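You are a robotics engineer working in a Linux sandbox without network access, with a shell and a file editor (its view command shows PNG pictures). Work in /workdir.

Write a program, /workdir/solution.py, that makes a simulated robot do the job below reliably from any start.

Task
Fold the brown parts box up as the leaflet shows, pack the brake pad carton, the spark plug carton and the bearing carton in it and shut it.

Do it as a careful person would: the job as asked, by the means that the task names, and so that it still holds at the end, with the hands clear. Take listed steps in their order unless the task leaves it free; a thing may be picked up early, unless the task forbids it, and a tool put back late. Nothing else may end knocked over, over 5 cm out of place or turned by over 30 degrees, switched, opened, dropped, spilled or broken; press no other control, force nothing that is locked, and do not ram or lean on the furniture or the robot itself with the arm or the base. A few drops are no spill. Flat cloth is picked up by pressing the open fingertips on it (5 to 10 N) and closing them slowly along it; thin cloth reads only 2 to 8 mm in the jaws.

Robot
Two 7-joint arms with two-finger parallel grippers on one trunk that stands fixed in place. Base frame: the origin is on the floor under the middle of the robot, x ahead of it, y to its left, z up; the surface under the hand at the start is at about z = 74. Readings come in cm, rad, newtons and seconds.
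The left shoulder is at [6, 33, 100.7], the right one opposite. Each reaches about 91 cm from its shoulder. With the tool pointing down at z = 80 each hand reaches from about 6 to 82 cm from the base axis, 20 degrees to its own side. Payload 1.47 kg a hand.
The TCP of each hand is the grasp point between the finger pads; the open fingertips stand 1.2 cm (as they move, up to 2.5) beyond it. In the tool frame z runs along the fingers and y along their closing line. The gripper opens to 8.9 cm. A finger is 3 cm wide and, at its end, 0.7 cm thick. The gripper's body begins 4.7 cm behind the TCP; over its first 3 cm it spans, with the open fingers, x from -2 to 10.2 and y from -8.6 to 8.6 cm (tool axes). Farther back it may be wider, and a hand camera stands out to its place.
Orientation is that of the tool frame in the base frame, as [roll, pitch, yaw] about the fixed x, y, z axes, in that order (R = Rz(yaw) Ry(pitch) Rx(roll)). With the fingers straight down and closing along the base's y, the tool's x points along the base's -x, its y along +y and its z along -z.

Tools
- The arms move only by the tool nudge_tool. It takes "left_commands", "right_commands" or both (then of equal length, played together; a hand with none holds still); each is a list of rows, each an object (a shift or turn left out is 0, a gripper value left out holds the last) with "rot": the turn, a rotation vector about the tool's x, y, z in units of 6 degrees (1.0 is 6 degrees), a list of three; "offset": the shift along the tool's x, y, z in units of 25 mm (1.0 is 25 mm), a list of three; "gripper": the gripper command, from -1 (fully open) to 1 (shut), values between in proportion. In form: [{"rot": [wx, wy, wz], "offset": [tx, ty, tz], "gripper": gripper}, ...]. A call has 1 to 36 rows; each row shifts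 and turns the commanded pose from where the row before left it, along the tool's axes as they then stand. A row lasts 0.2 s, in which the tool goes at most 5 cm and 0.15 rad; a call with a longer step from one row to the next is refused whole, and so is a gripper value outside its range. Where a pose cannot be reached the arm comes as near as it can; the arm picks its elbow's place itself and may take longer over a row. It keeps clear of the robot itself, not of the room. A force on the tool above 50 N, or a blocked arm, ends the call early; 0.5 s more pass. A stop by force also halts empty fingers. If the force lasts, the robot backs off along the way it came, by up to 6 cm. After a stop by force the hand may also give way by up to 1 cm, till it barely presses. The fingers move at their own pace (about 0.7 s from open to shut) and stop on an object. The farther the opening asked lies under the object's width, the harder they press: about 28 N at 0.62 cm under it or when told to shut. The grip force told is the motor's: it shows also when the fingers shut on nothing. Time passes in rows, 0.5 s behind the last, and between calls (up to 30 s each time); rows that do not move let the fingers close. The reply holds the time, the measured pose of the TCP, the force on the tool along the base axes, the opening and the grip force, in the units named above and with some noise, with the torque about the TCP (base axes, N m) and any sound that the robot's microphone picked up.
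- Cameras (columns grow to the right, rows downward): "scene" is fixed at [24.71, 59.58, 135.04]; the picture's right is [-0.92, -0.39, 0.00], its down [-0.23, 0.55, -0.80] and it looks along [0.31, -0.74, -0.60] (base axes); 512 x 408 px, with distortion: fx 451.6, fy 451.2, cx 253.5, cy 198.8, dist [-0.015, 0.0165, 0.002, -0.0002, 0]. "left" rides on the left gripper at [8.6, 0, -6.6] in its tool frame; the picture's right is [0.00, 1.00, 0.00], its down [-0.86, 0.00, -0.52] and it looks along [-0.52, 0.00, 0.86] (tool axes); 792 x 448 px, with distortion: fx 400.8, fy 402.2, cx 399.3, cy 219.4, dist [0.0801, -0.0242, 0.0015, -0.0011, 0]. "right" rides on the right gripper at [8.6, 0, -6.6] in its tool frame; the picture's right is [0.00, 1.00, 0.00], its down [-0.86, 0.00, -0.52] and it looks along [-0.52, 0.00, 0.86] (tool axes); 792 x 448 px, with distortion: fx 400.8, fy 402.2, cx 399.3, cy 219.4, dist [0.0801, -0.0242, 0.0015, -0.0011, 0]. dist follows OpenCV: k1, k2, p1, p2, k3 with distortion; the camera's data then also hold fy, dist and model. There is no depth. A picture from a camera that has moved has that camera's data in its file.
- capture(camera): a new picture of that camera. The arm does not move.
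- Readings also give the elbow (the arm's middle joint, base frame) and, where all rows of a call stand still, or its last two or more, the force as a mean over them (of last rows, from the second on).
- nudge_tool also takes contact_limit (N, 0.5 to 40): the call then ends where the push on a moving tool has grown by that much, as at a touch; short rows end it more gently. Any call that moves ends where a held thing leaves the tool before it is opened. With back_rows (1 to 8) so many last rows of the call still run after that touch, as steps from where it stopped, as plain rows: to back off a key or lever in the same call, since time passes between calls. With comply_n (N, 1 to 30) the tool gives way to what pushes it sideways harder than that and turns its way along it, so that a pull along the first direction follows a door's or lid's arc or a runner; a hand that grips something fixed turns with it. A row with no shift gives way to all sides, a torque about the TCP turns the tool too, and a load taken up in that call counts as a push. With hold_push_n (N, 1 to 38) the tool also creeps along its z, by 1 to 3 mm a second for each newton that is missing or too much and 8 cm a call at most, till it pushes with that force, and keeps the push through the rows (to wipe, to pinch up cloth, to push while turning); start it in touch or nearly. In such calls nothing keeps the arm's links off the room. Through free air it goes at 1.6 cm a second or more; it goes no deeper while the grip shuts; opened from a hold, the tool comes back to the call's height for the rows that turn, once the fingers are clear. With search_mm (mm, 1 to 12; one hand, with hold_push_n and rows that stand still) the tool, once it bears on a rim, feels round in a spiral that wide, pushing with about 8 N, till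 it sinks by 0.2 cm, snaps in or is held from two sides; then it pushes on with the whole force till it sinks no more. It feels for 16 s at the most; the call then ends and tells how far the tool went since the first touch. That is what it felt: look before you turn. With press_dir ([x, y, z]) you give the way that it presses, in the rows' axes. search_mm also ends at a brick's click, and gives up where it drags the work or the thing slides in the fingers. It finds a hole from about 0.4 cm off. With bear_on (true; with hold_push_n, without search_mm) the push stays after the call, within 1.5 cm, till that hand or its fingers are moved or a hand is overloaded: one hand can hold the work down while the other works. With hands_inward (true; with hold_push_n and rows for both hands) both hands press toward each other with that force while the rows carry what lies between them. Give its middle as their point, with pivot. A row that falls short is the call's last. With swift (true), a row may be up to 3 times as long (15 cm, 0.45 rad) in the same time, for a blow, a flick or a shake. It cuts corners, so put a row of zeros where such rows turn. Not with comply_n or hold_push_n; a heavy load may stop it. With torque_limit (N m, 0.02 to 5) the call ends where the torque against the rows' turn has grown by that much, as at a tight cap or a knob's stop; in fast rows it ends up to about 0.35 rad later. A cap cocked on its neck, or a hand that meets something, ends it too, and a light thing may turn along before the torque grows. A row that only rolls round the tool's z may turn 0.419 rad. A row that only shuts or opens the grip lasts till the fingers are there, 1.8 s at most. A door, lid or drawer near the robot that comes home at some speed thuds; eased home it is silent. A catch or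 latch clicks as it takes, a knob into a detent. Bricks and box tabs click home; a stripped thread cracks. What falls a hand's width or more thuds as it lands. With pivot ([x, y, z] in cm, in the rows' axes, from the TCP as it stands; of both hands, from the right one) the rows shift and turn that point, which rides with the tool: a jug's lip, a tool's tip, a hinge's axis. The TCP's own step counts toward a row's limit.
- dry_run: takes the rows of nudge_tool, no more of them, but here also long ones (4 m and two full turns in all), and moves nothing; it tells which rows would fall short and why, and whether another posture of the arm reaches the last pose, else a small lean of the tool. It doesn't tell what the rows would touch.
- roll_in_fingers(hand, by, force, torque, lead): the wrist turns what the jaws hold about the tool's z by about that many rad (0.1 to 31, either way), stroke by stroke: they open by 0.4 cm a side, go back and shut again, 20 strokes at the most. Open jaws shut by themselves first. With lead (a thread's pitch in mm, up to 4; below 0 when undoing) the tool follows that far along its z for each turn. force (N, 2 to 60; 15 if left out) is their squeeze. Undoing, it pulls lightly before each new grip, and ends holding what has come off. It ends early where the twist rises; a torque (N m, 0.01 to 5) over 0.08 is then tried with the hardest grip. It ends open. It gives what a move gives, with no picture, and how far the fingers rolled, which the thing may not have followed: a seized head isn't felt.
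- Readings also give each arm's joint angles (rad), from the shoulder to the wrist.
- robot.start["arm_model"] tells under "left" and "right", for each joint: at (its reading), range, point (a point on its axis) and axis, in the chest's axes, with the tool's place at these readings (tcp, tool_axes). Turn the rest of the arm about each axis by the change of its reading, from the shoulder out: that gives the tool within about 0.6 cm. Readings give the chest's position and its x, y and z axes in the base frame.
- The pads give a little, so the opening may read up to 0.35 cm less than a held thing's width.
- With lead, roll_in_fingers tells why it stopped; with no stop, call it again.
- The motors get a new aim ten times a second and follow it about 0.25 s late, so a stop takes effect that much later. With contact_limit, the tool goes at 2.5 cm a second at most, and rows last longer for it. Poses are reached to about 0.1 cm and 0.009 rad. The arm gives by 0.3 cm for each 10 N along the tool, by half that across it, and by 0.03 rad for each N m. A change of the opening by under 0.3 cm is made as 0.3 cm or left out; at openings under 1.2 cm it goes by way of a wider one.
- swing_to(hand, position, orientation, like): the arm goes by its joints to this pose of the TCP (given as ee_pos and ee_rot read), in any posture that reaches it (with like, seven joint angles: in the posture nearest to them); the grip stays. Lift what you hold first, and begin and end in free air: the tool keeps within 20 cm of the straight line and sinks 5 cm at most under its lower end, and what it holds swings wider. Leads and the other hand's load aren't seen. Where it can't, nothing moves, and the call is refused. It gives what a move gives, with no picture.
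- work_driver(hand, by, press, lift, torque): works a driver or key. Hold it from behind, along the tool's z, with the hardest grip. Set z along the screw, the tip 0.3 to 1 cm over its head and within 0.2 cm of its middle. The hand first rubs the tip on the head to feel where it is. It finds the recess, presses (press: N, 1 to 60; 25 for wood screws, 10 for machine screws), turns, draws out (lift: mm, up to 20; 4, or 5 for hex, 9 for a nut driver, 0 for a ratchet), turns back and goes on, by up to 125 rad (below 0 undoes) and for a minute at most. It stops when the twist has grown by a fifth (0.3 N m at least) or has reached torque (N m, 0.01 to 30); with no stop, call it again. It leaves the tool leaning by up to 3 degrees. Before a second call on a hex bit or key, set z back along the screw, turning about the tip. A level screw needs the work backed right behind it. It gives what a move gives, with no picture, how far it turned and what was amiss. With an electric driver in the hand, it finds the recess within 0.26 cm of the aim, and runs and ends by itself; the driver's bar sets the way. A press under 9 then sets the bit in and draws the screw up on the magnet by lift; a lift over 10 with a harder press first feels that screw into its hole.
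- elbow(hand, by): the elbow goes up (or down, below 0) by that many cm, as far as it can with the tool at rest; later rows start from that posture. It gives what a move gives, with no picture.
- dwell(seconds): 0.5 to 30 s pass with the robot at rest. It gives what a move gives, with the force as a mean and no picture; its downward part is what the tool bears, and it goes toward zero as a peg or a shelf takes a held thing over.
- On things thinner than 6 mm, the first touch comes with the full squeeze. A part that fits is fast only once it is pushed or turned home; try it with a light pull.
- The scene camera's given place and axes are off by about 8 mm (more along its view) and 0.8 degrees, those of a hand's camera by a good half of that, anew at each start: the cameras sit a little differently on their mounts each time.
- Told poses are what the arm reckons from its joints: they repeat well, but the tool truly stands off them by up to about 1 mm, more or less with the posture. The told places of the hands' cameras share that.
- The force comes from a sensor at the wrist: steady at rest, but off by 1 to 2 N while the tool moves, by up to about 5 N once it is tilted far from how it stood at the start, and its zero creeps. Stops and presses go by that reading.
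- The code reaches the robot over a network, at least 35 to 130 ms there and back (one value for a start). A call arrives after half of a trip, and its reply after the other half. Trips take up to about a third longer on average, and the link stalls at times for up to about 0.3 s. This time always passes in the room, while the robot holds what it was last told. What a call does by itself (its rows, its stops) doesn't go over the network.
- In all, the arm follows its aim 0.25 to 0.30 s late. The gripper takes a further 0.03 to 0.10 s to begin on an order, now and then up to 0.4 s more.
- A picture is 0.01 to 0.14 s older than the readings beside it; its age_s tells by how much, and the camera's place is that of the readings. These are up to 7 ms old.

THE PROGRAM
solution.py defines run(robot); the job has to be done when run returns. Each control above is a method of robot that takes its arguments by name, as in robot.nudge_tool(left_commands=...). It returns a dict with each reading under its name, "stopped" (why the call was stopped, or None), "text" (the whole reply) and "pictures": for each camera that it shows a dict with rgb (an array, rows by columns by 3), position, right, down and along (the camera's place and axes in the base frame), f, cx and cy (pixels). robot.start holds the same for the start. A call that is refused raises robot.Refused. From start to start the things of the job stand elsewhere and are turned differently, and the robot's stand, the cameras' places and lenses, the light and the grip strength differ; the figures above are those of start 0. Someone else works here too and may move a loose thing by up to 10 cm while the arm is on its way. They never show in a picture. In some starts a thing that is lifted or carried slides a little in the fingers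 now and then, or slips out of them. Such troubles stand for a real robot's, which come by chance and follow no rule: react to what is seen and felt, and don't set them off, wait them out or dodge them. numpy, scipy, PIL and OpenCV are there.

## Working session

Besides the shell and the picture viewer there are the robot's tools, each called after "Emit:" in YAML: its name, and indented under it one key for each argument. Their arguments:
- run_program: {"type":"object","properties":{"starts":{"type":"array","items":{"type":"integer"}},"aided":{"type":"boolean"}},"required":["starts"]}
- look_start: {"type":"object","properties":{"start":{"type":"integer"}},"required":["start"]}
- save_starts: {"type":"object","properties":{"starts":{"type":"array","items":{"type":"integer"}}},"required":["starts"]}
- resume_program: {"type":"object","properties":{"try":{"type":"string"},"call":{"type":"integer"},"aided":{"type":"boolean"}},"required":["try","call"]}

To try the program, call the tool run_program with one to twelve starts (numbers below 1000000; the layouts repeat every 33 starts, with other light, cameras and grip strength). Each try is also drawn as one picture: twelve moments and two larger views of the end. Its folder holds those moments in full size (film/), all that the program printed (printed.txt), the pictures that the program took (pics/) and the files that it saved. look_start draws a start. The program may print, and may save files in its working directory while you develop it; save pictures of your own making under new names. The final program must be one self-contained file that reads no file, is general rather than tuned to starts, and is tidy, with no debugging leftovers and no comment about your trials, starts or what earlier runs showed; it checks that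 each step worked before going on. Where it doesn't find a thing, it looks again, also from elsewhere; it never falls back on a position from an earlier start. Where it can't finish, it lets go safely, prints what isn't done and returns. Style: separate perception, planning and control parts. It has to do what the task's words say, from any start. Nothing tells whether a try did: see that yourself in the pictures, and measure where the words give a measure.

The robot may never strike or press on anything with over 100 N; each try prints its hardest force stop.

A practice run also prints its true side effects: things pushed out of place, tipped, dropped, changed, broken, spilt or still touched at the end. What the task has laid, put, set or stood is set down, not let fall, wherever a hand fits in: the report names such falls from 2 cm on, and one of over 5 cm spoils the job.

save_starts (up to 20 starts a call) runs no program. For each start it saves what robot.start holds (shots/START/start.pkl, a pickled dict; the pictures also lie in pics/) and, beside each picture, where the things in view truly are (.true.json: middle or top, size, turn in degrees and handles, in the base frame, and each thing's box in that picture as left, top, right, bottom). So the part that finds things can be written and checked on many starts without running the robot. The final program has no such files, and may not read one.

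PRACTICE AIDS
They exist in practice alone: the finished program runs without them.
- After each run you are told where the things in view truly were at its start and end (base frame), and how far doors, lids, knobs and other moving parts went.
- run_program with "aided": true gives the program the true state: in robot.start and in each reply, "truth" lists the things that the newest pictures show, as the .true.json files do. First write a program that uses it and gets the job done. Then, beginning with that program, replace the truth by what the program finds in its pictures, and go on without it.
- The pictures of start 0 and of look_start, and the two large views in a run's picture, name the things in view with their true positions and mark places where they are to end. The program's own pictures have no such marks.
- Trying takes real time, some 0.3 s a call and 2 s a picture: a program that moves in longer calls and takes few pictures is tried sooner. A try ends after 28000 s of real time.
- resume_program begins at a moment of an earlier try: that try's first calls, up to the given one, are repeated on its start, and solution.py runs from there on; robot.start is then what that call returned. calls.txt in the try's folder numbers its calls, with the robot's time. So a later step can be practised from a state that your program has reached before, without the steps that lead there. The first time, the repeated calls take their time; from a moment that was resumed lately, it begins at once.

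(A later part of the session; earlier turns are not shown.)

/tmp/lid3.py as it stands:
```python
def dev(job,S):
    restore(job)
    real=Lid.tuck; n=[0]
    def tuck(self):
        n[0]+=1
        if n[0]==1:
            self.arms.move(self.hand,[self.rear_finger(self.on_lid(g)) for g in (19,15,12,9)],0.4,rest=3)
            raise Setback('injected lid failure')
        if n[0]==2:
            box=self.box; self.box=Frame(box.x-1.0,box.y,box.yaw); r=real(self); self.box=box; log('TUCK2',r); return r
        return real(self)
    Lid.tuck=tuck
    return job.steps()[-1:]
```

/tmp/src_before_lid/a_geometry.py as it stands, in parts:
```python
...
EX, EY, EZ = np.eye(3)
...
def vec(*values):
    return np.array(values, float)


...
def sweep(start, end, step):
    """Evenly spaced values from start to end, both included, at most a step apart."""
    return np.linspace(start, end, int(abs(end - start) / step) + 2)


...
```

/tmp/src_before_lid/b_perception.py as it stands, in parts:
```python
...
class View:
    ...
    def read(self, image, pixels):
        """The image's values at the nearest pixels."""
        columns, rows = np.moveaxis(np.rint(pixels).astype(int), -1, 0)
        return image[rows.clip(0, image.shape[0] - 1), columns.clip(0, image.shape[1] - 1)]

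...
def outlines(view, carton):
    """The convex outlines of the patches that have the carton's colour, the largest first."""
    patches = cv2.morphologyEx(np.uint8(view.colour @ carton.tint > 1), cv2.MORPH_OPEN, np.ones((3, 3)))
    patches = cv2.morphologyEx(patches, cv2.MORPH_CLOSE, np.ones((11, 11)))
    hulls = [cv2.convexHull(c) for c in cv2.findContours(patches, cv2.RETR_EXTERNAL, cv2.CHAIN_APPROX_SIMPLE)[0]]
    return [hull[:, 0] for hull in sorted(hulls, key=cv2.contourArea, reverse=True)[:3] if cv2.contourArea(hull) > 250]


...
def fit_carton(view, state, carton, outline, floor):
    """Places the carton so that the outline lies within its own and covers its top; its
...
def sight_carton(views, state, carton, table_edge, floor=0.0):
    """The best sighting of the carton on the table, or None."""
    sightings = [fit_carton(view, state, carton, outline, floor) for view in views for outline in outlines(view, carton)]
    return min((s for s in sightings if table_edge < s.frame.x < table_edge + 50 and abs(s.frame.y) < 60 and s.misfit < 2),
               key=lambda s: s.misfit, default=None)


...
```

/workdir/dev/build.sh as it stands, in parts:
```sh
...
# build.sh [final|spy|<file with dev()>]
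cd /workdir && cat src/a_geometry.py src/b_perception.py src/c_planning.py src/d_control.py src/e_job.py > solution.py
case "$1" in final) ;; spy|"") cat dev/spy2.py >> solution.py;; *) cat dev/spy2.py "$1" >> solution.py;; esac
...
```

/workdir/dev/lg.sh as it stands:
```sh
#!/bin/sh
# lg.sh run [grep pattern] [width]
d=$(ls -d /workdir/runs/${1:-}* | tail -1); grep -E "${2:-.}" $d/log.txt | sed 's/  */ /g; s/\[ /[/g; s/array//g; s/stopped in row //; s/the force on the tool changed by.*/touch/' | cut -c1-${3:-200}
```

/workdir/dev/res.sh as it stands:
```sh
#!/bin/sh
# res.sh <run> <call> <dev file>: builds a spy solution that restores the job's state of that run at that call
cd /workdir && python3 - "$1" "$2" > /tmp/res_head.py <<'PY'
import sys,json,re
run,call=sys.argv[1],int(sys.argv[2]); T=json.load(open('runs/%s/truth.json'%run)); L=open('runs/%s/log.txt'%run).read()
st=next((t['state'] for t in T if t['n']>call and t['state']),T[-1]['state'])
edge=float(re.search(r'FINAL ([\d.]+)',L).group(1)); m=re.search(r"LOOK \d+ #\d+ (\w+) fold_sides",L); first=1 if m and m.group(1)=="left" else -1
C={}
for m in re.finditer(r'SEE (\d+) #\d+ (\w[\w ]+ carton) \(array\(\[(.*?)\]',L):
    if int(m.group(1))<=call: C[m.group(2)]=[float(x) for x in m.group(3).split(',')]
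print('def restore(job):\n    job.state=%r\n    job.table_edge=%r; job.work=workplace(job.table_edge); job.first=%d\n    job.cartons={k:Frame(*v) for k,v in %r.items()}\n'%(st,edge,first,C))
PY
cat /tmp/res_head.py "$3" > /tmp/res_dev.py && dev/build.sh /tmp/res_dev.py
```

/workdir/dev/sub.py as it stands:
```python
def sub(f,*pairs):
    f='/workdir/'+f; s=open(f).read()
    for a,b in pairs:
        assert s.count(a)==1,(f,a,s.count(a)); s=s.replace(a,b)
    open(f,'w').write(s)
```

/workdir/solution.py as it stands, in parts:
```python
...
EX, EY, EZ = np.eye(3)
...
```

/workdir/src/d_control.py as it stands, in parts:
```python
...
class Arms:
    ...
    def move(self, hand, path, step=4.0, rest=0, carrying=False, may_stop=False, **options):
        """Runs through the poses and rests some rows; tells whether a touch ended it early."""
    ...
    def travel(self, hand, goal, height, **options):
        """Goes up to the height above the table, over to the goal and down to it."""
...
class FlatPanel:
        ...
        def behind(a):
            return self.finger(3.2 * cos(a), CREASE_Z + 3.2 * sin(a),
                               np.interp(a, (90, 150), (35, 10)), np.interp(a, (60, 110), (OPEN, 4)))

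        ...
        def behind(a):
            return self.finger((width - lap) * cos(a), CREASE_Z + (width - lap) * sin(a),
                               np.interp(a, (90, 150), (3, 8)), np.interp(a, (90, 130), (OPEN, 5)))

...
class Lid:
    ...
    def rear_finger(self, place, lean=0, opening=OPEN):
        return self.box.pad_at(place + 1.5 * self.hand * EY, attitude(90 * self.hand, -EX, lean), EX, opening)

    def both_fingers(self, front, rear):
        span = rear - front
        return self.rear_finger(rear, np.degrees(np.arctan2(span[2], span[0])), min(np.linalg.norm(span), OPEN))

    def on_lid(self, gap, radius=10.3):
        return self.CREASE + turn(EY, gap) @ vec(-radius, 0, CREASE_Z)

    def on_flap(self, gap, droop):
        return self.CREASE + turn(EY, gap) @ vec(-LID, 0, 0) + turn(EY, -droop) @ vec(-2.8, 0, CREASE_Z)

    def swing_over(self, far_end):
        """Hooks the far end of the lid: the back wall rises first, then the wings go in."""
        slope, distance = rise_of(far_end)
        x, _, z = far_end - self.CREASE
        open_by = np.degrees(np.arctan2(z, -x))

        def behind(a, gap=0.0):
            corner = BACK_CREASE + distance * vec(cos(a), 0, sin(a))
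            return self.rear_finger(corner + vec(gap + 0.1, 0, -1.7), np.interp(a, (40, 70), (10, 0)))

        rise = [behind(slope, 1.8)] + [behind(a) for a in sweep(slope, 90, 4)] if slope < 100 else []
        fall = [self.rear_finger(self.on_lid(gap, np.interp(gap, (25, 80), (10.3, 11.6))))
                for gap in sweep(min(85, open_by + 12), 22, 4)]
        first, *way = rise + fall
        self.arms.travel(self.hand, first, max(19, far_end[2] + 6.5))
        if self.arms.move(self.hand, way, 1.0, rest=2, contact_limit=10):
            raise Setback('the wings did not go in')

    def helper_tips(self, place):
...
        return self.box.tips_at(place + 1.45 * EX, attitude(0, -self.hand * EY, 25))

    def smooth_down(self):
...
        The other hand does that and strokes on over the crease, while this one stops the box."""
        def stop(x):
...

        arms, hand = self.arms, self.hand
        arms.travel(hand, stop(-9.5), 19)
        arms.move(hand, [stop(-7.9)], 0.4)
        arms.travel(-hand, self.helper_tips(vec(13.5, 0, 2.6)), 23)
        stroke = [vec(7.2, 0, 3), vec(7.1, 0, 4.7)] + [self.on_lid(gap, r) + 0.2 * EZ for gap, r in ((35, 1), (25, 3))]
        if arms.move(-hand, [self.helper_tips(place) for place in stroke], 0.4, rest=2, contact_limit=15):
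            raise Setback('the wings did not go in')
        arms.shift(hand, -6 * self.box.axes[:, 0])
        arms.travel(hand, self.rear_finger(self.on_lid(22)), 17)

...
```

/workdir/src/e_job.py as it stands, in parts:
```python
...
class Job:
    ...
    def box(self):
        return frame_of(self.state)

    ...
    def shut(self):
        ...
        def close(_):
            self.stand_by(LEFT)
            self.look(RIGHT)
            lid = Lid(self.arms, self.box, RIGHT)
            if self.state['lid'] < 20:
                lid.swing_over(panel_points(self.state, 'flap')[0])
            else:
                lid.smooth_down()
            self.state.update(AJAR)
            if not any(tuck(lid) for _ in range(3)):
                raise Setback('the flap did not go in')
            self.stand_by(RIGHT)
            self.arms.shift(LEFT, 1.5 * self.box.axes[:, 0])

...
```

Emit:
resume_program:
  try: "044_start48"
  call: 223
  aided: true

```text
start 48: the program ran to its end; ended at 872 s after 74 calls; force stops 0; side effects: none; picture: runs/053_start48/film.png
truly, at the start (base frame, cm): brown parts box middle [49.9, 2.0, 74.1], turned -121.0 degrees; brake pad carton middle [47.4, -33.1, 75.3], turned 147.0 degrees; brown parts box inside top [50.0, 1.9, 74.3], turned -121.0 degrees; spark plug carton middle [43.1, 24.5, 75.2], turned 42.0 degrees; bearing carton middle [52.5, 23.4, 75.0], turned -100.0 degrees; brown parts box right side middle [44.1, -7.8, 74.1], turned to 0.0 degrees (shut 90.0, open 0.0); brown parts box right back ear middle [52.1, -12.5, 74.1], turned to 0.0 degrees (shut 90.0, open 0.0); brown parts box left front ear middle [47.5, 16.5, 74.1], turned to -0.0 degrees (shut 90.0, open 0.0); brown parts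 box right front ear middle [35.9, -2.9, 74.1], turned to -0.0 degrees (shut 90.0, open 0.0); brown parts box inner wall middle [37.6, 9.3, 74.1], turned to 0.0 degrees (shut 90.0, open 0.0); brown parts box wall top middle [39.7, 8.0, 74.1], turned to -0.0 degrees (shut 90.0, open 0.0); brown parts box right lid wing middle [60.4, -16.3, 74.1], turned to 0.0 degrees (shut 90.0, open 0.0); brown parts box left side middle [55.7, 11.7, 74.1], turned to 0.0 degrees (shut 90.0, open 0.0); brown parts box front wall middle [41.9, 6.7, 74.1], turned to -0.0 degrees (shut 90.0, open 0.0); brown parts box back wall middle [57.9, -2.8, 74.1], turned to -0.0 degrees (shut 90.0, open 0.0); brown parts box lid middle [65.5, -7.3, 74.1], turned to 0.0 degrees (shut 90.0, open 0.0)
truly, at the end (base frame, cm): brown parts box middle [40.7, 2.0, 74.1], turned -82.0 degrees; brake pad carton middle [41.5, -2.1, 75.6], turned -172.0 degrees; brown parts box inside top [40.8, 2.1, 74.3], turned -82.0 degrees; spark plug carton middle [40.4, 3.4, 75.5], turned 8.0 degrees; bearing carton middle [40.0, 7.3, 75.3], turned -81.0 degrees; brown parts box right lid wing middle [49.0, -5.6, 84.2], turned to 89.7 degrees (shut 90.0, open 0.0); brown parts box lid flap middle [46.9, 2.9, 91.2], turned to 63.3 degrees (shut 90.0, open 0.0); brown parts box left lid wing middle [46.6, 11.6, 84.2], turned to 89.4 degrees (shut 90.0, open 0.0); brown parts box lid middle [49.4, 3.2, 84.1], turned to 46.6 degrees (shut 90.0, open 0.0); brown parts box right side middle [41.9, -7.1, 76.3], turned to 89.4 degrees (shut 90.0, open 0.0); brown parts box right back ear middle [48.2, -3.7, 76.3], turned to 92.9 degrees (shut 90.0, open 0.0); brown parts box wall top middle [33.9, 1.1, 78.5], turned to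 82.3 degrees (shut 90.0, open 0.0); brown parts box back wall middle [49.1, 3.2, 75.9], turned to 51.7 degrees (shut 90.0, open 0.0); brown parts box inner wall middle [34.3, 1.2, 76.4], turned to 96.7 degrees (shut 90.0, open 0.0); brown parts box left back ear middle [46.4, 9.6, 76.3], turned to 93.0 degrees (shut 90.0, open 0.0); brown parts box front wall middle [33.6, 1.1, 76.3], turned to 89.4 degrees (shut 90.0, open 0.0)
truly, parts that move: brown parts box right side turns from 90 (shut) to 0 (open) degrees: 0 at the start, 0 to 157.2 on the way, 89.4 at the end; brown parts box right back ear turns from 90 (shut) to 0 (open) degrees: 0 at the start, -64.1 to 172.1 on the way, 92.9 at the end; brown parts box left front ear turns from 90 (shut) to 0 (open) degrees: -0 at the start, -54.9 to 149.6 on the way, 89.5 at the end; brown parts box right front ear turns from 90 (shut) to 0 (open) degrees: -0 at the start, -64.1 to 148.1 on the way, 89.5 at the end; brown parts box inner wall turns from 90 (shut) to 0 (open) degrees: 0 at the start, 0 to 109.5 on the way, 96.7 at the end; brown parts box wall top turns from 90 (shut) to 0 (open) degrees: -0 at the start, -0 to 98.4 on the way, 82.3 at the end; brown parts box right lid wing turns from 90 (shut) to 0 (open) degrees: 0 at the start, 0 to 166.9 on the way, 89.7 at the end; brown parts box left side turns from 90 (shut) to 0 (open) degrees: 0 at the start, 0 to 154.5 on the way, 89.9 at the end
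Setback: injected lid failure.
Setback: the wings did not go in.
Setback: the wings did not go in.
Setback: the wings did not go in.
SETBACK shut the lid it did not work in 4 attempts
```

```bash
cd /workdir; dev/lg.sh 053 . 200
```

```text
== shut the lid 0
 1 577.7 l travel<stand_by<close [4.01 14.02 21.95] F [0.1 -0. -0.1] op 8.88 0.1 q [-39 -17 60 126 16 63 103] 
LOOK 2 #0 right shut [40.53 0.71 0.39] err [-0.04 0.06 0.03] sup 0.68 {}
 3 580.5 r travel<swing_over<close [18.89 -1.48 8.88] F [0.2 -0.1 0.3] op 8.84 0.1 q [25 33 9 97 -15 43 132] 
 4 590.5 r swing_over<close<shut [-1.18 -1.56 16.33] F [0.7 -0.2 0.8] op 8.88 1.1 q [27 3 17 125 -1 52 134] 
 5 595.1 r swing_over<close<shut [-6.79 -1.48 9.66] F [0.9 -0.1 1.4] op 8.88 1.4 q [29 3 20 137 -2 39 140] 
LOOK 6 #1 left shut [39.44 0.56 0.8 ] err [3.82 -0.03 0.19] sup 0.67 {lid: (66, 64)}
 7 600.2 l travel<back_up<tuck [9.84 1. 3.33] F [-0.6 0.8 0.1] op 0.0 22.4 q [-15 35 45 126 -3 17 27] 
 8 602.0 l back_up<tuck<close [8.79 1.06 3.47] F [0. 0.6 0.5] op 0.0 22.7 q [-16 34 46 128 -3 16 27] 
 9 605.3 r tuck<tuck<close [-7.47 -1.53 7.41] F [-0.4 -0.4 1.3] op 8.88 0.5 q [30 4 20 141 -3 35 142] 
PRINT Setback: injected lid failure.
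 10 606.7 l let_go<let_go<shut [8.79 1.06 3.47] F [0.5 0.6 0.8] op 1.48 0.0 q [-16 34 46 128 -3 16 27] 
 11 610.6 l shift<let_go<let_go [8.77 1.07 15.98] F [-0.7 0.9 -0.1] op 1.48 0.0 q [-34 18 67 126 9 34 24] 
 12 611.8 r let_go<let_go<shut [-7.47 -1.5 7.42] F [-0.4 -0.1 1.4] op 8.84 0.7 q [30 4 20 141 -3 35 142] 
 13 614.7 r shift<let_go<let_go [-7.44 -1.54 16. ] F [-0.8 -0.1 0.1] op 8.84 0.0 q [30 -7 20 136 3 50 138] 
 14 616.9 r travel<stand_by<check [4.17 -14. 21.93] F [-0.9 0.1 0.1] op 8.84 0.1 q [20 -8 8 127 1 61 116] 
 15 621.1 l travel<look<check [4.01 13.97 22.04] F [-0.2 -0.3 0. ] op 8.84 0.0 q [-48 -27 66 127 26 67 95] 
LOOK 16 #2 left shut [39.36 0.56 1.07] err [0.01 -0.05 0.34] sup 0.69 {back wall: (50, 52), lid: (48, 47), flap: (63, 63)}
 17 628.3 l travel<look<check [-0.83 16.97 26.97] F [-0.1 0. -0.1] op 8.84 0.0 q [-37 -39 49 131 29 79 89] 
LOOK 18 #3 left shut [39.39 0.58 0.94] err [0.05 -0.03 0.15] sup 0.71 {back wall: (51, 52), lid: (47, 47), flap: (63, 63)}
 19 641.3 l travel<look<check [8.11 12.97 28.03] F [-0.4 -0.1 0. ] op 8.84 0.0 q [-57 -19 73 112 19 74 101] 
LOOK 20 #4 left shut [39.39 0.58 0.83] err [0.04 -0.02 0.05] sup 0.73 {back wall: (51, 52), lid: (47, 47), flap: (63, 63)}
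 21 660.5 l travel<stand_by<close [3.98 14.02 21.93] F [-0. -0.2 0. ] op 8.84 0.1 q [-46 -26 65 128 26 66 96] 
LOOK 22 #5 right shut [39.35 0.7 0.72] err [0.01 0.09 -0.05] sup 0.71 {}
 23 663.7 r travel<smooth_down<close [-10.85 -0.04 4.59] F [0.7 -0.2 0.3] op 0.0 21.0 q [-37 -24 104 153 -16 11 175] 
 24 665.4 r smooth_down<close<shut [-9.07 0.02 4.53] F [-0.6 -0.6 0.4] op 0.0 20.9 q [-41 -27 107 152 -5 9 164] 
 25 670.6 l travel<smooth_down<close [14.92 1.06 4.84] F [-0.6 1. 0.2] op 0.0 21.4 q [-21 43 51 115 -20 26 36] 
 26 676.9 l smooth_down<close<shut [8.19 1.4 8.05] F [2.2 0.8 -1.1] op 0.0 20.5 q [-31 32 62 131 -17 21 39] ['28 (left hand): touch
PRINT Setback: the wings did not go in.
 27 678.3 l let_go<let_go<shut [8.16 1.3 8.21] F [0.3 -0.1 1.4] op 1.48 0.1 q [-32 32 62 131 -17 21 40] 
 28 680.9 l shift<let_go<let_go [8.22 1.28 16.12] F [-0.4 0.8 0.1] op 1.48 0.1 q [-46 26 79 128 -9 32 37] 
 29 682.4 r let_go<let_go<shut [-9.56 0.05 4.48] F [-0.6 -0.3 -0.4] op 1.48 0.0 q [-40 -26 107 152 -4 10 164] 
 30 686.0 r shift<let_go<let_go [-9.48 0.02 16.05] F [0.6 -0.6 0.1] op 1.48 0.0 q [-2 -31 67 149 7 31 147] 
 31 688.3 r travel<stand_by<check [4.08 -14.07 22.02] F [-0.4 -0.1 0.6] op 8.88 0.1 q [-7 -10 33 127 6 62 112] 
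 32 692.5 l travel<look<check [4.03 13.92 22.1 ] F [-0.1 -0.4 0.1] op 8.88 0.0 q [-97 17 127 128 -15 63 129] 
LOOK 33 #6 left shut [39.87 0.97 2.12] err [0.01 0.01 -0.05] sup 0.69 {back wall: (52, 52), lid: (47, 47), flap: (63, 63)}
 34 699.2 l travel<look<check [-1.13 16.75 27.05] F [-0. -0.1 -0.1] op 8.88 0.1 q [-104 33 139 131 -22 76 136] 
LOOK 35 #7 left shut [39.87 0.96 2.09] err [0.01 0.01 -0.07] sup 0.73 {back wall: (52, 52), lid: (47, 47), flap: (63, 63)}
 36 711.3 l travel<look<check [7.86 12.51 27.95] F [-0.1 -0.1 0. ] op 8.88 0.0 q [-95 9 123 113 -8 72 122] 
LOOK 37 #8 left shut [39.88 0.96 2.16] err [0.02 0.01 0.03] sup 0.74 {back wall: (52, 52), lid: (46, 47), flap: (64, 63)}
 38 729.6 l travel<stand_by<close [3.91 13.97 22. ] F [-0.1 -0.3 -0.1] op 8.88 0.1 q [-98 17 128 129 -15 63 130] 
LOOK 39 #9 right shut [39.84 1.06 1.98] err [-0.03 0.1 -0.18] sup 0.72 {}
 40 732.9 r travel<smooth_down<close [-10.66 0.04 4.49] F [0.7 -0.6 0.2] op 0.0 22.9 q [-36 -30 107 153 8 9 156] 
 41 734.5 r smooth_down<close<shut [-9.07 0.06 4.53] F [-0.2 -0.3 0. ] op 0.0 22.4 q [-41 -29 109 151 8 9 153] 
 42 739.8 l travel<smooth_down<close [14.94 1.04 4.76] F [-0.3 0.6 0. ] op 0.0 23.0 q [-116 -38 137 110 69 50 -19] 
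 43 745.9 l smooth_down<close<shut [8.18 1.38 8.11] F [2.6 0.2 -0.7] op 0.0 23.1 q [-103 -23 132 126 65 41 -16] ['28 (left hand): touch
PRINT Setback: the wings did not go in.
 44 747.4 l let_go<let_go<shut [8.19 1.36 8.07] F [2.7 0.3 -1.2] op 1.52 0.4 q [-103 -23 132 126 65 40 -16] 
 45 750.0 l shift<let_go<let_go [8.18 1.29 16.04] F [-0.5 0.7 -0.2] op 1.48 0.0 q [-95 -11 123 126 46 43 -1] 
 46 751.5 r let_go<let_go<shut [-9.58 0.13 4.42] F [-0.6 -0.8 -0.3] op 1.48 0.0 q [-40 -29 109 152 8 9 153] 
 47 755.1 r shift<let_go<let_go [-9.5 0. 15.97] F [1.1 -0.9 0.3] op 1.48 0.0 q [-5 -32 69 149 10 30 144] 
 48 757.5 r travel<stand_by<check [4.1 -14.11 21.99] F [-0.6 -0.1 0.8] op 8.88 0.0 q [-10 -8 36 125 5 61 111] 
 49 761.7 l travel<look<check [4.07 13.94 22.06] F [-0. -0.4 -0.1] op 8.88 0.1 q [-106 14 134 128 -11 62 127] 
LOOK 50 #10 left shut [40.3 1.49 5.35] err [0. -0.02 0.24] sup 0.70 {back wall: (52, 52), lid: (47, 47), flap: (63, 63)}
 51 768.6 l travel<look<check [-0.45 16.64 26.97] F [0.2 -0.3 -0.2] op 8.88 0.2 q [-111 30 143 132 -18 74 134] 
LOOK 52 #11 left shut [40.3 1.48 5.32] err [0. -0.02 0.1 ] sup 0.74 {back wall: (51, 52), lid: (47, 47), flap: (63, 63)}
 53 781.4 l travel<look<check [8.15 12.06 28.02] F [-0.1 -0.4 0.2] op 8.88 0.1 q [-102 8 129 114 -7 71 122] 
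LOOK 54 #12 left shut [40.31 1.47 5.34] err [0.02 -0.02 0.05] sup 0.73 {back wall: (52, 52), lid: (46, 47), flap: (64, 63)}
 55 801.1 l travel<stand_by<close [3.92 14.02 22.01] F [0.1 -0.5 0.4] op 8.88 0.1 q [-106 16 135 130 -13 63 131] 
 56 802.3 r travel<look<close [3.99 -14. 21.98] F [-0.1 -0.3 0.7] op 8.88 0.1 q [-10 -5 37 122 3 61 110] 
LOOK 57 #13 right shut [40.27 1.57 5.29] err [-0.02 0.08 0.12] sup 0.71 {}
 58 805.5 r travel<smooth_down<close [-10.69 -0.13 4.44] F [0.9 -0.9 0.3] op 0.0 22.2 q [-38 -28 107 154 7 6 152] 
 59 807.2 r smooth_down<close<shut [-9.04 0.05 4.58] F [-0.4 -0.2 0. ] op 0.0 21.9 q [-43 -28 110 153 7 5 150] 
 60 812.4 l travel<smooth_down<close [15.11 1.08 4.74] F [-0.4 0.5 0.4] op 0.0 22.2 q [-120 -35 141 112 67 46 -18] 
 61 818.7 l smooth_down<close<shut [8.12 1.21 8.01] F [2.2 0.7 -0.8] op 0.0 22.5 q [-107 -21 136 128 64 36 -14] ['28 (left hand): touch
PRINT Setback: the wings did not go in.
 62 820.1 l let_go<let_go<shut [8.18 1.27 8.01] F [2.6 0.9 -0.8] op 1.52 0.9 q [-107 -21 136 128 64 36 -14] 
 63 822.8 l shift<let_go<let_go [8.21 1.26 16.06] F [-0.4 0.7 0.3] op 1.48 0.1 q [-98 -8 126 127 44 39 3] 
 64 824.2 r let_go<let_go<shut [-9.6 0.07 4.48] F [-0.4 -0.7 -0.1] op 1.48 0.0 q [-42 -28 109 153 7 6 150] 
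 65 827.9 r shift<let_go<let_go [-9.56 0.03 16.05] F [0.7 -0.9 0.4] op 1.48 0.0 q [-4 -31 67 150 10 28 140] 
 66 830.1 r travel<stand_by<check [4.07 -14.07 22.02] F [-0. -0.1 0.5] op 8.88 0.0 q [-12 -5 39 122 3 61 110] 
 67 834.4 l travel<look<check [4.14 13.97 22.07] F [-0. -0.2 0.3] op 8.88 0.0 q [-113 14 140 129 -10 62 128] 
LOOK 68 #14 left shut [40.7 2.05 7.8 ] err [0.04 0.01 -0.02] sup 0.70 {back wall: (52, 52), lid: (47, 47), flap: (63, 63)}
 69 841.3 l travel<look<check [-0.75 16.67 26.99] F [0.2 -0.3 0.3] op 8.88 0.1 q [-117 30 148 133 -16 73 135] 
LOOK 70 #15 left shut [40.7 2.04 7.8 ] err [0.04 0. -0.03] sup 0.74 {back wall: (52, 52), lid: (47, 47), flap: (63, 63)}
 71 854.3 l travel<look<check [8.14 12.31 28.02] F [0.2 -0.3 0.5] op 8.88 0.1 q [-110 8 136 115 -6 72 124] 
LOOK 72 #16 left shut [40.7 2.04 7.81] err [0.04 -0.01 0. ] sup 0.73 {back wall: (52, 52), lid: (46, 47), flap: (65, 63)}
PRINT SETBACK shut the lid it did not work in 4 attempts
FINAL 29.499999999999957 {x: np.float64(40.7), y: np.float64(2.0), yaw: np.float64(7.8), floor: 0.0, front wall: 89.4, wall top: 82.3, inner wall: 96.7, back wall: 51.7, lid: 46.6, flap: 63.3, Lside: 
```

```bash
cd /workdir; python3 - <<'E'
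exec(open('dev/sub.py').read())
sub('src/d_control.py',("self.helper_tips(vec(13.5, 0, 2.6)), 23)","self.helper_tips(vec(13.5, 0, 5.2)), 23)"),
("""        stroke = [vec(7.2, 0, 3), vec(7.1, 0, 4.7)] + [self.on_lid(gap, r) + 0.2 * EZ for gap, r in ((35, 1), (25, 3))]
        if arms.move(-hand, [self.helper_tips(place) for place in stroke], 0.4, rest=2, contact_limit=15):
""","""        stroke = [self.helper_tips(self.on_lid(gap, radius) + 0.2 * EZ) for gap, radius in ((36, 1.4), (27, 3))]
        if arms.move(-hand, stroke, 0.4, rest=2, contact_limit=15):
"""),
("The other hand does that and strokes on over the crease, while this one stops the box.","The other hand pushes it close to its crease instead, while this one stops the box."))
E
for r in runs/039* runs/040* runs/044*; do grep -E "LOOK.* shut " $r/log.txt | head -2 | sed 's/.*shut \[ *\([0-9.]*\).*/\1/' | tr '\n' ' '; echo -n '| '; done; echo; dev/res.sh 044_start48 223 /tmp/lid3.py
```

```text
39.4 39.22 | 47.94 47.3 | 44.42 44.37 | 52.05 51.77 | 40.89 40.74 | 40.77 40.56 | 41.37 41.07 | 40.66 40.34 | 40.68 40.49 | 43.8 43.38 | 44.4 43.86 | | 44.23 43.89 | 47.93 47.46 | 41.22 40.92 | 40.53 40.45 | 44.29 43.93 | 44.56 44.15 | 40.75 40.55 | 44.45 44.27 | 
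```

Emit:
resume_program:
  try: "044_start48"
  call: 223
  aided: true

```text
start 48: the program ran to its end; ended at 742 s after 49 calls; force stops 0; side effects: none; picture: runs/054_start48/film.png
truly, at the start (base frame, cm): brown parts box middle [49.9, 2.0, 74.1], turned -121.0 degrees; brake pad carton middle [47.4, -33.1, 75.3], turned 147.0 degrees; brown parts box inside top [50.0, 1.9, 74.3], turned -121.0 degrees; spark plug carton middle [43.1, 24.5, 75.2], turned 42.0 degrees; bearing carton middle [52.5, 23.4, 75.0], turned -100.0 degrees; brown parts box right side middle [44.1, -7.8, 74.1], turned to 0.0 degrees (shut 90.0, open 0.0); brown parts box right back ear middle [52.1, -12.5, 74.1], turned to 0.0 degrees (shut 90.0, open 0.0); brown parts box left front ear middle [47.5, 16.5, 74.1], turned to -0.0 degrees (shut 90.0, open 0.0); brown parts box right front ear middle [35.9, -2.9, 74.1], turned to -0.0 degrees (shut 90.0, open 0.0); brown parts box inner wall middle [37.6, 9.3, 74.1], turned to 0.0 degrees (shut 90.0, open 0.0); brown parts box wall top middle [39.7, 8.0, 74.1], turned to -0.0 degrees (shut 90.0, open 0.0); brown parts box right lid wing middle [60.4, -16.3, 74.1], turned to 0.0 degrees (shut 90.0, open 0.0); brown parts box left side middle [55.7, 11.7, 74.1], turned to 0.0 degrees (shut 90.0, open 0.0); brown parts box front wall middle [41.9, 6.7, 74.1], turned to -0.0 degrees (shut 90.0, open 0.0); brown parts box back wall middle [57.9, -2.8, 74.1], turned to -0.0 degrees (shut 90.0, open 0.0); brown parts box lid middle [65.5, -7.3, 74.1], turned to 0.0 degrees (shut 90.0, open 0.0)
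truly, at the end (base frame, cm): brown parts box middle [39.7, 0.6, 74.1], turned -89.0 degrees; brown parts box right lid wing middle [40.3, -8.1, 76.7], turned to 89.7 degrees (shut 90.0, open 0.0); brown parts box left lid wing middle [39.9, 9.4, 76.7], turned to 89.4 degrees (shut 90.0, open 0.0); brown parts box right side middle [39.9, -8.5, 76.3], turned to 89.5 degrees (shut 90.0, open 0.0); brown parts box left side middle [39.4, 9.8, 76.3], turned to 90.1 degrees (shut 90.0, open 0.0); brown parts box lid middle [40.4, 0.7, 78.4], turned to 93.6 degrees (shut 90.0, open 0.0); brown parts box back wall middle [46.9, 0.8, 76.3], turned to 87.2 degrees (shut 90.0, open 0.0); brown parts box wall top middle [32.8, 0.5, 78.5], turned to 81.6 degrees (shut 90.0, open 0.0); brown parts box lid flap middle [33.6, 0.5, 76.5], turned to 85.9 degrees (shut 90.0, open 0.0); brown parts box inner wall middle [33.2, 0.5, 76.4], turned to 97.4 degrees (shut 90.0, open 0.0); brown parts box front wall middle [32.5, 0.5, 76.3], turned to 89.4 degrees (shut 90.0, open 0.0)
truly, parts that move: brown parts box right side turns from 90 (shut) to 0 (open) degrees: 0 at the start, 0 to 89.7 on the way, 89.5 at the end; brown parts box right back ear turns from 90 (shut) to 0 (open) degrees: 0 at the start, 0 to 91.8 on the way, 89.9 at the end; brown parts box left front ear turns from 90 (shut) to 0 (open) degrees: -0 at the start, -0 to 89.6 on the way, 89.6 at the end; brown parts box right front ear turns from 90 (shut) to 0 (open) degrees: -0 at the start, -0 to -0 on the way, -0 at the end; brown parts box inner wall turns from 90 (shut) to 0 (open) degrees: 0 at the start, 0 to 97.5 on the way, 97.4 at the end; brown parts box wall top turns from 90 (shut) to 0 (open) degrees: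 -0 at the start, -0 to 81.6 on the way, 81.6 at the end; brown parts box right lid wing turns from 90 (shut) to 0 (open) degrees: 0 at the start, 0 to 89.8 on the way, 89.7 at the end; brown parts box left side turns from 90 (shut) to 0 (open) degrees: 0 at the start, 0 to 90.3 on the way, 90.1 at the end
Setback: injected lid failure.
```

```bash
cd /workdir; dev/lg.sh 054 . 200 | sed -n '6p;22,60p'
```

```text
 5 595.1 r swing_over<close<shut [-6.89 -1.46 9.71] F [0.2 -0.4 1.5] op 8.88 0.7 q [30 3 20 137 -2 40 141] 
LOOK 20 #4 left shut [39.96 0.62 0.47] err [0.03 -0.03 0.09] sup 0.74 {back wall: (51, 52), lid: (47, 46), flap: (64, 63)}
 21 664.6 l travel<stand_by<close [3.97 14.09 21.98] F [-0.2 -0.4 0. ] op 8.84 0.1 q [-45 -23 65 127 22 65 98] 
LOOK 22 #5 right shut [39.87 0.71 0.35] err [-0.06 0.07 -0.11] sup 0.70 {}
 23 667.8 r travel<smooth_down<close [-10.7 0.01 4.55] F [0.8 -0.3 0.3] op 0.0 20.7 q [-40 -24 106 152 -15 11 174] 
 24 669.4 r smooth_down<close<shut [-9.11 0.09 4.52] F [-0.8 0.2 0.2] op 0.0 20.7 q [-43 -27 108 151 -5 9 164] 
 25 674.5 l travel<smooth_down<close [14.94 0.99 7.38] F [-0.7 0.7 0. ] op 0.0 20.4 q [-23 42 54 114 -19 30 36] 
 26 680.3 l smooth_down<close<shut [6.31 0.99 8.59] F [4.4 0.5 2.6] op 0.0 21.0 q [-33 32 64 132 -16 22 40] 
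 27 681.8 r shift<smooth_down<close [-14.94 0.01 4.56] F [0.6 -0.7 0.2] op 0.0 20.9 q [-23 -33 103 155 17 14 157] 
 28 684.8 r travel<smooth_down<close [-6.78 -1.45 9.61] F [0.1 -0. 1.1] op 8.88 0.1 q [-10 6 60 138 -8 40 145] 
 29 689.5 l travel<look<tuck [4.09 13.94 22.1 ] F [-0.1 -0.2 -0.1] op 8.88 0.1 q [-95 16 125 127 -14 63 128] 
LOOK 30 #6 left shut [39.97 0.65 0.76] err [0.13 0. 0.38] sup 0.57 {lid: (69, 71)}
 31 694.5 l travel<back_up<tuck [9.83 1.04 3.26] F [-0.6 0.6 0.2] op 0.0 22.1 q [-110 -34 137 119 72 44 -23] 
 32 696.4 l back_up<tuck<close [8.79 0.98 3.47] F [0.5 1.2 0.9] op 0.0 22.5 q [-108 -32 137 121 73 43 -23] 
 33 699.0 r tuck<tuck<tuck [-6.44 -1.44 10. ] F [0.1 -0.4 1.4] op 5.4 0.2 q [-10 2 60 140 -9 36 146] 
 34 703.1 r tuck<tuck<tuck [-6.46 -1.45 9.07] F [-0.9 0.7 0.9] op 3.44 1.2 q [-29 -27 89 153 -23 11 175] 
 35 705.5 r tuck<tuck<tuck [-6.59 -1.43 8.55] F [0.7 -0.7 2.8] op 3.48 1.1 q [-30 -31 93 154 -6 9 164] ['9 (right hand): touch
 36 707.5 r tuck<tuck<tuck [-7.82 -1.47 9.59] F [-0.4 0.5 1.3] op 8.88 0.1 q [-54 -7 105 139 11 40 132] 
TUCK2 False
 37 712.4 l travel<look<tuck [3.99 13.98 22.09] F [-0. -0.1 0.1] op 8.88 0.0 q [-98 15 128 127 -14 63 128] 
LOOK 38 #7 left shut [39.83 0.61 1.14] err [0.08 -0.01 0.3 ] sup 0.65 {lid: (71, 71)}
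 39 717.5 l travel<back_up<tuck [9.81 1.01 3.31] F [-0.6 0.9 0. ] op 0.0 22.9 q [-111 -33 139 120 72 43 -22] 
 40 719.3 l back_up<tuck<close [8.79 0.99 3.45] F [0.5 0.3 0.4] op 0.0 22.5 q [-110 -31 139 122 72 42 -22] 
 41 722.0 r tuck<tuck<tuck [-5.45 -1.56 9.82] F [-0.2 -0.3 1.4] op 5.4 0.2 q [-53 -10 103 139 10 37 131] 
 42 725.8 r tuck<tuck<tuck [-5.45 -1.51 8.9 ] F [-1.8 -0.3 1. ] op 3.48 1.2 q [-31 -33 95 154 5 8 153] 
 43 729.5 r tuck<tuck<tuck [-5.42 -1.51 7.77] F [1.2 -0.7 1.7] op 3.44 0.6 q [-45 -15 100 147 2 20 144] 
 44 732.3 r tuck<tuck<tuck [-4.98 -1.47 7.16] F [-1.1 0. 1.7] op 4.44 0.0 q [-81 -20 125 129 29 51 112] 
 45 734.0 r shift<tuck<tuck [-4.95 -1.53 10.12] F [-1. -0.1 0.5] op 4.44 0.1 q [-80 -15 123 128 23 54 117] 
 46 736.4 r travel<stand_by<close [4.05 -14. 21.87] F [-0.3 0. 0.6] op 8.88 0.1 q [-85 16 117 125 -16 63 129] 
 47 737.2 l shift<close<shut [10.21 0.96 3.39] F [-0.1 0.9 0.1] op 0.0 22.6 q [-111 -33 139 119 72 44 -22] 
 48 742.1 l travel<look<check [4.05 14.01 22.03] F [-0.1 -0.1 -0.1] op 8.88 0.1 q [-100 15 129 128 -13 63 127] 
LOOK 49 #8 left shut [39.7 0.7 1.37] err [0.05 0.05 -0.01] sup 0.68 {back wall: (88, 87), lid: (93, 94), flap: (87, 86)}
FINAL 29.499999999999957 {x: np.float64(39.7), y: np.float64(0.6), yaw: np.float64(1.4), floor: 0.0, front wall: 89.4, wall top: 81.6, inner wall: 97.4, back wall: 87.2, lid: 93.6, flap: 85.9, Lside: 
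```

```bash
cd /workdir; python3 - <<'E'
exec(open('dev/sub.py').read())
sub('src/d_control.py',("vec(13.5, 0, 5.2)","vec(16.5, 0, 5.2)"),
("""        x, _, z = far_end - self.CREASE
        open_by = np.degrees(np.arctan2(z, -x))
""",""),
("""        rise = [behind(slope, 1.8)] + [behind(a) for a in sweep(slope, 90, 4)] if slope < 100 else []
        fall = [self.rear_finger(self.on_lid(gap, np.interp(gap, (25, 80), (10.3, 11.6))))
                for gap in sweep(min(85, open_by + 12), 22, 4)]
        first, *way = rise + fall
        self.arms.travel(self.hand, first, max(19, far_end[2] + 6.5))
        if self.arms.move(self.hand, way, 1.0, rest=2, contact_limit=10):
""","""        def above(gap):
            return self.rear_finger(self.on_lid(gap, np.interp(gap, (25, 80), (10.3, 11.6))))

        arms, hand = self.arms, self.hand
        arms.travel(hand, behind(slope, 1.8), max(19, far_end[2] + 6.5))
        arms.move(hand, [behind(a) for a in sweep(slope, 90, 4)] + [above(gap) for gap in sweep(85, 54, 4)], 1.0)
        if arms.move(hand, [above(gap) for gap in sweep(50, 22, 4)], 1.0, rest=2, contact_limit=10):
"""))
sub('src/e_job.py',("if self.state['lid'] < 20:","if self.state['lid'] < 15:"))
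E
sed -n '/^class Lid/,/^# ---- Cartons/p' src/d_control.py; awk 'length>120{print FILENAME": "FNR": "length}' src/*.py; dev/res.sh 044_start43 273 /tmp/lid3.py
```

```text
class Lid:
    """Shuts the lid with one hand: the rear finger pushes the lid, the front finger the flap.
    The gap is the angle that the lid still has to go."""

    CREASE = vec(FLOOR_X - 0.05, 0, CREASE_Z + WALL)

    def __init__(self, arms, box, hand):
        self.arms, self.box, self.hand = arms, box, hand

    def rear_finger(self, place, lean=0, opening=OPEN):
        return self.box.pad_at(place + 1.5 * self.hand * EY, attitude(90 * self.hand, -EX, lean), EX, opening)

    def both_fingers(self, front, rear):
        span = rear - front
        return self.rear_finger(rear, np.degrees(np.arctan2(span[2], span[0])), min(np.linalg.norm(span), OPEN))

    def on_lid(self, gap, radius=10.3):
        return self.CREASE + turn(EY, gap) @ vec(-radius, 0, CREASE_Z)

    def on_flap(self, gap, droop):
        return self.CREASE + turn(EY, gap) @ vec(-LID, 0, 0) + turn(EY, -droop) @ vec(-2.8, 0, CREASE_Z)

    def swing_over(self, far_end):
        """Hooks the far end of the lid: the back wall rises first, then the wings go in."""
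        slope, distance = rise_of(far_end)

        def behind(a, gap=0.0):
            corner = BACK_CREASE + distance * vec(cos(a), 0, sin(a))
            return self.rear_finger(corner + vec(gap + 0.1, 0, -1.7), np.interp(a, (40, 70), (10, 0)))

        def above(gap):
            return self.rear_finger(self.on_lid(gap, np.interp(gap, (25, 80), (10.3, 11.6))))

        arms, hand = self.arms, self.hand
        arms.travel(hand, behind(slope, 1.8), max(19, far_end[2] + 6.5))
        arms.move(hand, [behind(a) for a in sweep(slope, 90, 4)] + [above(gap) for gap in sweep(85, 54, 4)], 1.0)
        if arms.move(hand, [above(gap) for gap in sweep(50, 22, 4)], 1.0, rest=2, contact_limit=10):
            raise Setback('the wings did not go in')

    def helper_tips(self, place):
        """The pose in which the other hand's shut fingers have their front edge at a place."""
        return self.box.tips_at(place + 1.45 * EX, attitude(0, -self.hand * EY, 25))

    def smooth_down(self):
        """Brings down a lid that has been shut before and is too limp to raise the back wall.
        The other hand pushes it close to its crease instead, while this one stops the box."""
        def stop(x):
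            return self.box.tips_at(vec(x, 0, 2.4), attitude(90 * self.hand, -EX, 28))

        arms, hand = self.arms, self.hand
        arms.travel(hand, stop(-9.5), 19)
        arms.move(hand, [stop(-7.9)], 0.4)
        arms.travel(-hand, self.helper_tips(vec(16.5, 0, 5.2)), 23)
        stroke = [self.helper_tips(self.on_lid(gap, radius) + 0.2 * EZ) for gap, radius in ((36, 1.4), (27, 3))]
        if arms.move(-hand, stroke, 0.4, rest=2, contact_limit=15):
            raise Setback('the wings did not go in')
        arms.shift(hand, -6 * self.box.axes[:, 0])
        arms.travel(hand, self.rear_finger(self.on_lid(22)), 17)

    def back_up(self):
        """Sets the other hand behind the box, which would else slide away from the flap's push."""
        self.arms.travel(-self.hand, self.helper_tips(vec(8.35, 0, 1.2)), 16)
        self.arms.move(-self.hand, [self.helper_tips(vec(7.3, 0, 1.2))], 0.3, rest=2)

    def tuck(self):
        """Tells whether the flap went in; if not, the hand is back where it began."""
        arms, hand = self.arms, self.hand
        lid = self.on_lid(19)
        arms.move(hand, [self.both_fingers(lid - 8.5 * EX, lid), self.both_fingers(self.on_flap(19, 30), lid)], 0.4, rest=3)
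        arms.move(hand, [self.both_fingers(self.on_flap(19, droop), lid) for droop in sweep(36, 95, 5)], 0.3, rest=3)
        guide = self.on_flap(14.5, 95)
        way_in = [self.both_fingers(self.on_flap(gap, 95), self.on_lid(gap)) for gap in (17.5, 16, 14.5)]
        way_in += [self.both_fingers(guide - (14.5 - gap) / 10 * EX, self.on_lid(gap)) for gap in sweep(13.5, 8, 1)]
        if arms.move(hand, way_in, 0.3, rest=2, contact_limit=12):
            arms.move(hand, [self.both_fingers(self.on_flap(19, 95), lid), self.rear_finger(self.on_lid(22))], 0.4)
            return False
        clear = vec(-7.5, 0, 5.3)
        arms.move(hand, [self.both_fingers(clear, self.on_lid(gap)) for gap in sweep(8, -0.2, 1.5)], 0.4, rest=3)
        arms.shift(hand, 3 * EZ, 0.6)
        return True


# ---- Cartons ----
src/b_perception.py: 341: 121
src/b_perception.py: 342: 123
src/d_control.py: 481: 124
```

Emit:
resume_program:
  try: "044_start43"
  call: 273
  aided: true

```text
start 43: the program ran to its end; ended at 837 s after 50 calls; force stops 0; side effects: none; picture: runs/055_start43/film.png
truly, at the start (base frame, cm): brown parts box middle [55.4, -9.1, 74.1], turned -97.0 degrees; brake pad carton middle [57.2, -33.4, 75.3], turned -47.0 degrees; brown parts box inside top [55.5, -9.1, 74.3], turned -97.0 degrees; spark plug carton middle [54.4, 12.8, 75.2], turned 114.0 degrees; bearing carton middle [61.8, 19.2, 75.0], turned -80.0 degrees; brown parts box right side middle [54.1, -20.4, 74.1], turned to 0.0 degrees (shut 90.0, open 0.0); brown parts box right back ear middle [63.3, -21.4, 74.1], turned to 0.0 degrees (shut 90.0, open 0.0); brown parts box right front ear middle [44.6, -19.3, 74.1], turned to -0.0 degrees (shut 90.0, open 0.0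); brown parts box left front ear middle [47.2, 3.2, 74.1], turned to -0.0 degrees (shut 90.0, open 0.0); brown parts box right lid wing middle [72.5, -21.5, 74.1], turned to 0.0 degrees (shut 90.0, open 0.0); brown parts box left side middle [56.6, 2.1, 74.1], turned to 0.0 degrees (shut 90.0, open 0.0); brown parts box back wall middle [64.6, -10.2, 74.1], turned to -0.0 degrees (shut 90.0, open 0.0); brown parts box front wall middle [46.1, -8.1, 74.1], turned to -0.0 degrees (shut 90.0, open 0.0); brown parts box wall top middle [43.6, -7.8, 74.1], turned to -0.0 degrees (shut 90.0, open 0.0); brown parts box inner wall middle [41.2, -7.5, 74.1], turned to -0.0 degrees (shut 90.0, open 0.0); brown parts box lid middle [73.4, -11.2, 74.1], turned to 0.0 degrees (shut 90.0, open 0.0)
truly, at the end (base frame, cm): brown parts box middle [47.2, 0.5, 74.1], turned -87.0 degrees; brown parts box right lid wing middle [48.0, -8.2, 76.8], turned to 89.9 degrees (shut 90.0, open 0.0); brown parts box left lid wing middle [47.2, 9.3, 76.8], turned to 87.3 degrees (shut 90.0, open 0.0); brown parts box right side middle [47.6, -8.7, 76.3], turned to 89.6 degrees (shut 90.0, open 0.0); brown parts box left side middle [46.8, 9.7, 76.3], turned to 89.1 degrees (shut 90.0, open 0.0); brown parts box right back ear middle [54.3, -5.9, 76.3], turned to 90.0 degrees (shut 90.0, open 0.0); brown parts box left back ear middle [53.8, 7.5, 76.3], turned to 89.4 degrees (shut 90.0, open 0.0); brown parts box lid middle [47.9, 0.5, 78.4], turned to 92.2 degrees (shut 90.0, open 0.0); brown parts box back wall middle [54.5, 0.8, 76.3], turned to 88.4 degrees (shut 90.0, open 0.0); brown parts box wall top middle [40.4, 0.2, 78.5], turned to 81.9 degrees (shut 90.0, open 0.0); brown parts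 box lid flap middle [41.2, 0.2, 76.6], turned to 87.6 degrees (shut 90.0, open 0.0); brown parts box inner wall middle [40.8, 0.2, 76.4], turned to 97.1 degrees (shut 90.0, open 0.0); brown parts box front wall middle [40.1, 0.2, 76.3], turned to 89.4 degrees (shut 90.0, open 0.0)
truly, parts that move: brown parts box right side turns from 90 (shut) to 0 (open) degrees: 0 at the start, 0 to 151.6 on the way, 89.6 at the end; brown parts box right back ear turns from 90 (shut) to 0 (open) degrees: 0 at the start, -44.8 to 172.1 on the way, 90 at the end; brown parts box right front ear turns from 90 (shut) to 0 (open) degrees: -0 at the start, -44.9 to 149 on the way, 89.5 at the end; brown parts box left front ear turns from 90 (shut) to 0 (open) degrees: -0 at the start, -48.6 to 149 on the way, 89.5 at the end; brown parts box right lid wing turns from 90 (shut) to 0 (open) degrees: 0 at the start, 0 to 167.9 on the way, 89.9 at the end; brown parts box left side turns from 90 (shut) to 0 (open) degrees: 0 at the start, 0 to 152.7 on the way, 89.1 at the end; brown parts box back wall turns from 90 (shut) to 0 (open) degrees: -0 at the start, -0.2 to 90.7 on the way, 88.4 at the end; brown parts box front wall turns from 90 (shut) to 0 (open) degrees: -0 at the start, -0 to 90.7 on the way, 89.4 at the end
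Setback: injected lid failure.
```

```bash
cd /workdir; dev/lg.sh 055 "LOOK|PRINT|smooth|swing|TUCK|FINAL" 170
```

```text
LOOK 2 #0 right shut [47.93 0.42 1.65] err [-0.14 -0.01 -0.11] sup 0.70 {}
 3 665.5 r travel<swing_over<close [19.03 -1.56 8.96] F [-0.8 -0.2 0. ] op 8.84 0.0 q [19 47 15 76 -20 51 128] 
 4 673.4 r swing_over<close<shut [-1.16 -1.53 16.35] F [0.7 -0.9 0.9] op 8.88 1.4 q [16 14 24 112 -7 56 132] 
 5 674.9 r swing_over<close<shut [-3.72 -1.51 14.62] F [0.1 0.6 1.4] op 8.88 0.7 q [16 12 25 118 -6 52 133] 
 6 678.2 r swing_over<close<shut [-6.87 -1.52 9.62] F [-1. 0. 1.7] op 8.88 0.6 q [18 12 25 126 -8 43 136] 
LOOK 7 #1 left shut [47.29 0.6 1.65] err [3.59 0.23 0.37] sup 0.63 {lid: (68, 66)}
PRINT Setback: injected lid failure.
LOOK 17 #2 left shut [47.22 0.73 1.91] err [2.82 0.33 0.68] sup 0.66 {back wall: (54, 0), lid: (45, 47), flap: (64, 63)}
LOOK 19 #3 left shut [47.22 0.71 1.81] err [-0.08 0.26 0.54] sup 0.70 {back wall: (53, 52), lid: (45, 47), flap: (63, 63)}
LOOK 21 #4 left shut [47.21 0.67 1.72] err [-0.08 0.22 0.44] sup 0.71 {back wall: (53, 52), lid: (45, 47), flap: (64, 63)}
LOOK 23 #5 right shut [47.27 0.44 1.54] err [-0.01 -0.01 0.28] sup 0.71 {}
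 24 760.1 r travel<smooth_down<close [-10.61 0.14 4.58] F [-0.8 -0.1 -0.5] op 0.0 18.4 q [-64 -24 118 146 -19 6 167] 
 25 761.5 r smooth_down<close<shut [-9.05 -0.01 4.56] F [-1.8 -0.3 -0.6] op 0.0 19.2 q [-67 -26 120 145 -11 5 158] 
 26 766.5 l travel<smooth_down<close [18.05 1.04 7.28] F [-0.1 -0.4 0.4] op 0.0 18.5 q [-133 -49 144 83 61 60 -10] 
 27 773.9 l smooth_down<close<shut [6.09 1.07 8.62] F [3.4 -0.5 1.6] op 0.0 18.7 q [-116 -30 139 113 61 47 -13] 
 28 775.3 r shift<smooth_down<close [-15.02 -0.13 4.57] F [-0. -0.5 -0.7] op 0.0 18.9 q [-45 -27 109 152 1 7 157] 
 29 778.2 r travel<smooth_down<close [-6.78 -1.52 9.74] F [-0.1 -0.2 0.7] op 8.88 0.2 q [-10 18 54 126 -20 45 145] 
LOOK 31 #6 left shut [47.54 0.75 1.89] err [1.49 0.33 0.69] sup 0.51 {lid: (68, 73)}
TUCK2 False
LOOK 39 #7 left shut [47.39 0.73 2.34] err [1.46 0.29 0.66] sup 0.66 {lid: (70, 71)}
LOOK 50 #8 left shut [47.14 0.82 2.97] err [-0.08 0.34 0.5 ] sup 0.72 {back wall: (90, 88), lid: (92, 92), flap: (87, 63)}
FINAL 39.39999999999993 {x: np.float64(47.2), y: np.float64(0.5), yaw: np.float64(2.5), floor: 0.0, front wall: 89.4, wall top: 81.9, inner wall: 97.1, back wall: 88.4, l
```

```bash
cd /workdir; python3 - <<'E'
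exec(open('dev/sub.py').read())
sub('src/d_control.py',
("""        arms.move(hand, [self.both_fingers(lid - 8.5 * EX, lid), self.both_fingers(self.on_flap(19, 30), lid)], 0.4, rest=3)
""","""        onto_flap = [self.both_fingers(lid - 8.5 * EX, lid), self.both_fingers(self.on_flap(19, 30), lid)]
        arms.move(hand, onto_flap, 0.4, rest=3)
"""))
sub('src/b_perception.py',
("""    sightings = [fit_carton(view, state, carton, outline, floor) for view in views for outline in outlines(view, carton)]
    return min((s for s in sightings if table_edge < s.frame.x < table_edge + 50 and abs(s.frame.y) < 60 and s.misfit < 2),
               key=lambda s: s.misfit, default=None)
""","""    def credible(sighting):
        return 0 < sighting.frame.x - table_edge < 50 and abs(sighting.frame.y) < 60 and sighting.misfit < 2

    fits = [fit_carton(view, state, carton, outline, floor) for view in views for outline in outlines(view, carton)]
    return min(filter(credible, fits), key=lambda sighting: sighting.misfit, default=None)
"""))
E
awk 'length>120{print FILENAME": "FNR": "length}' src/*.py; dev/build.sh final; python3 -m pyflakes solution.py 2>&1 | head; time python3 dev/mock.py 5 | tail -5; grep -n -i -E "truth|trial|start[0-9]|debug|open\(" solution.py
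```

```text
python3.13: No module named pyflakes
The box is folded, packed and shut.
calls 228
real	0m1.377s
user	0m1.395s
sys	0m0.166s
```

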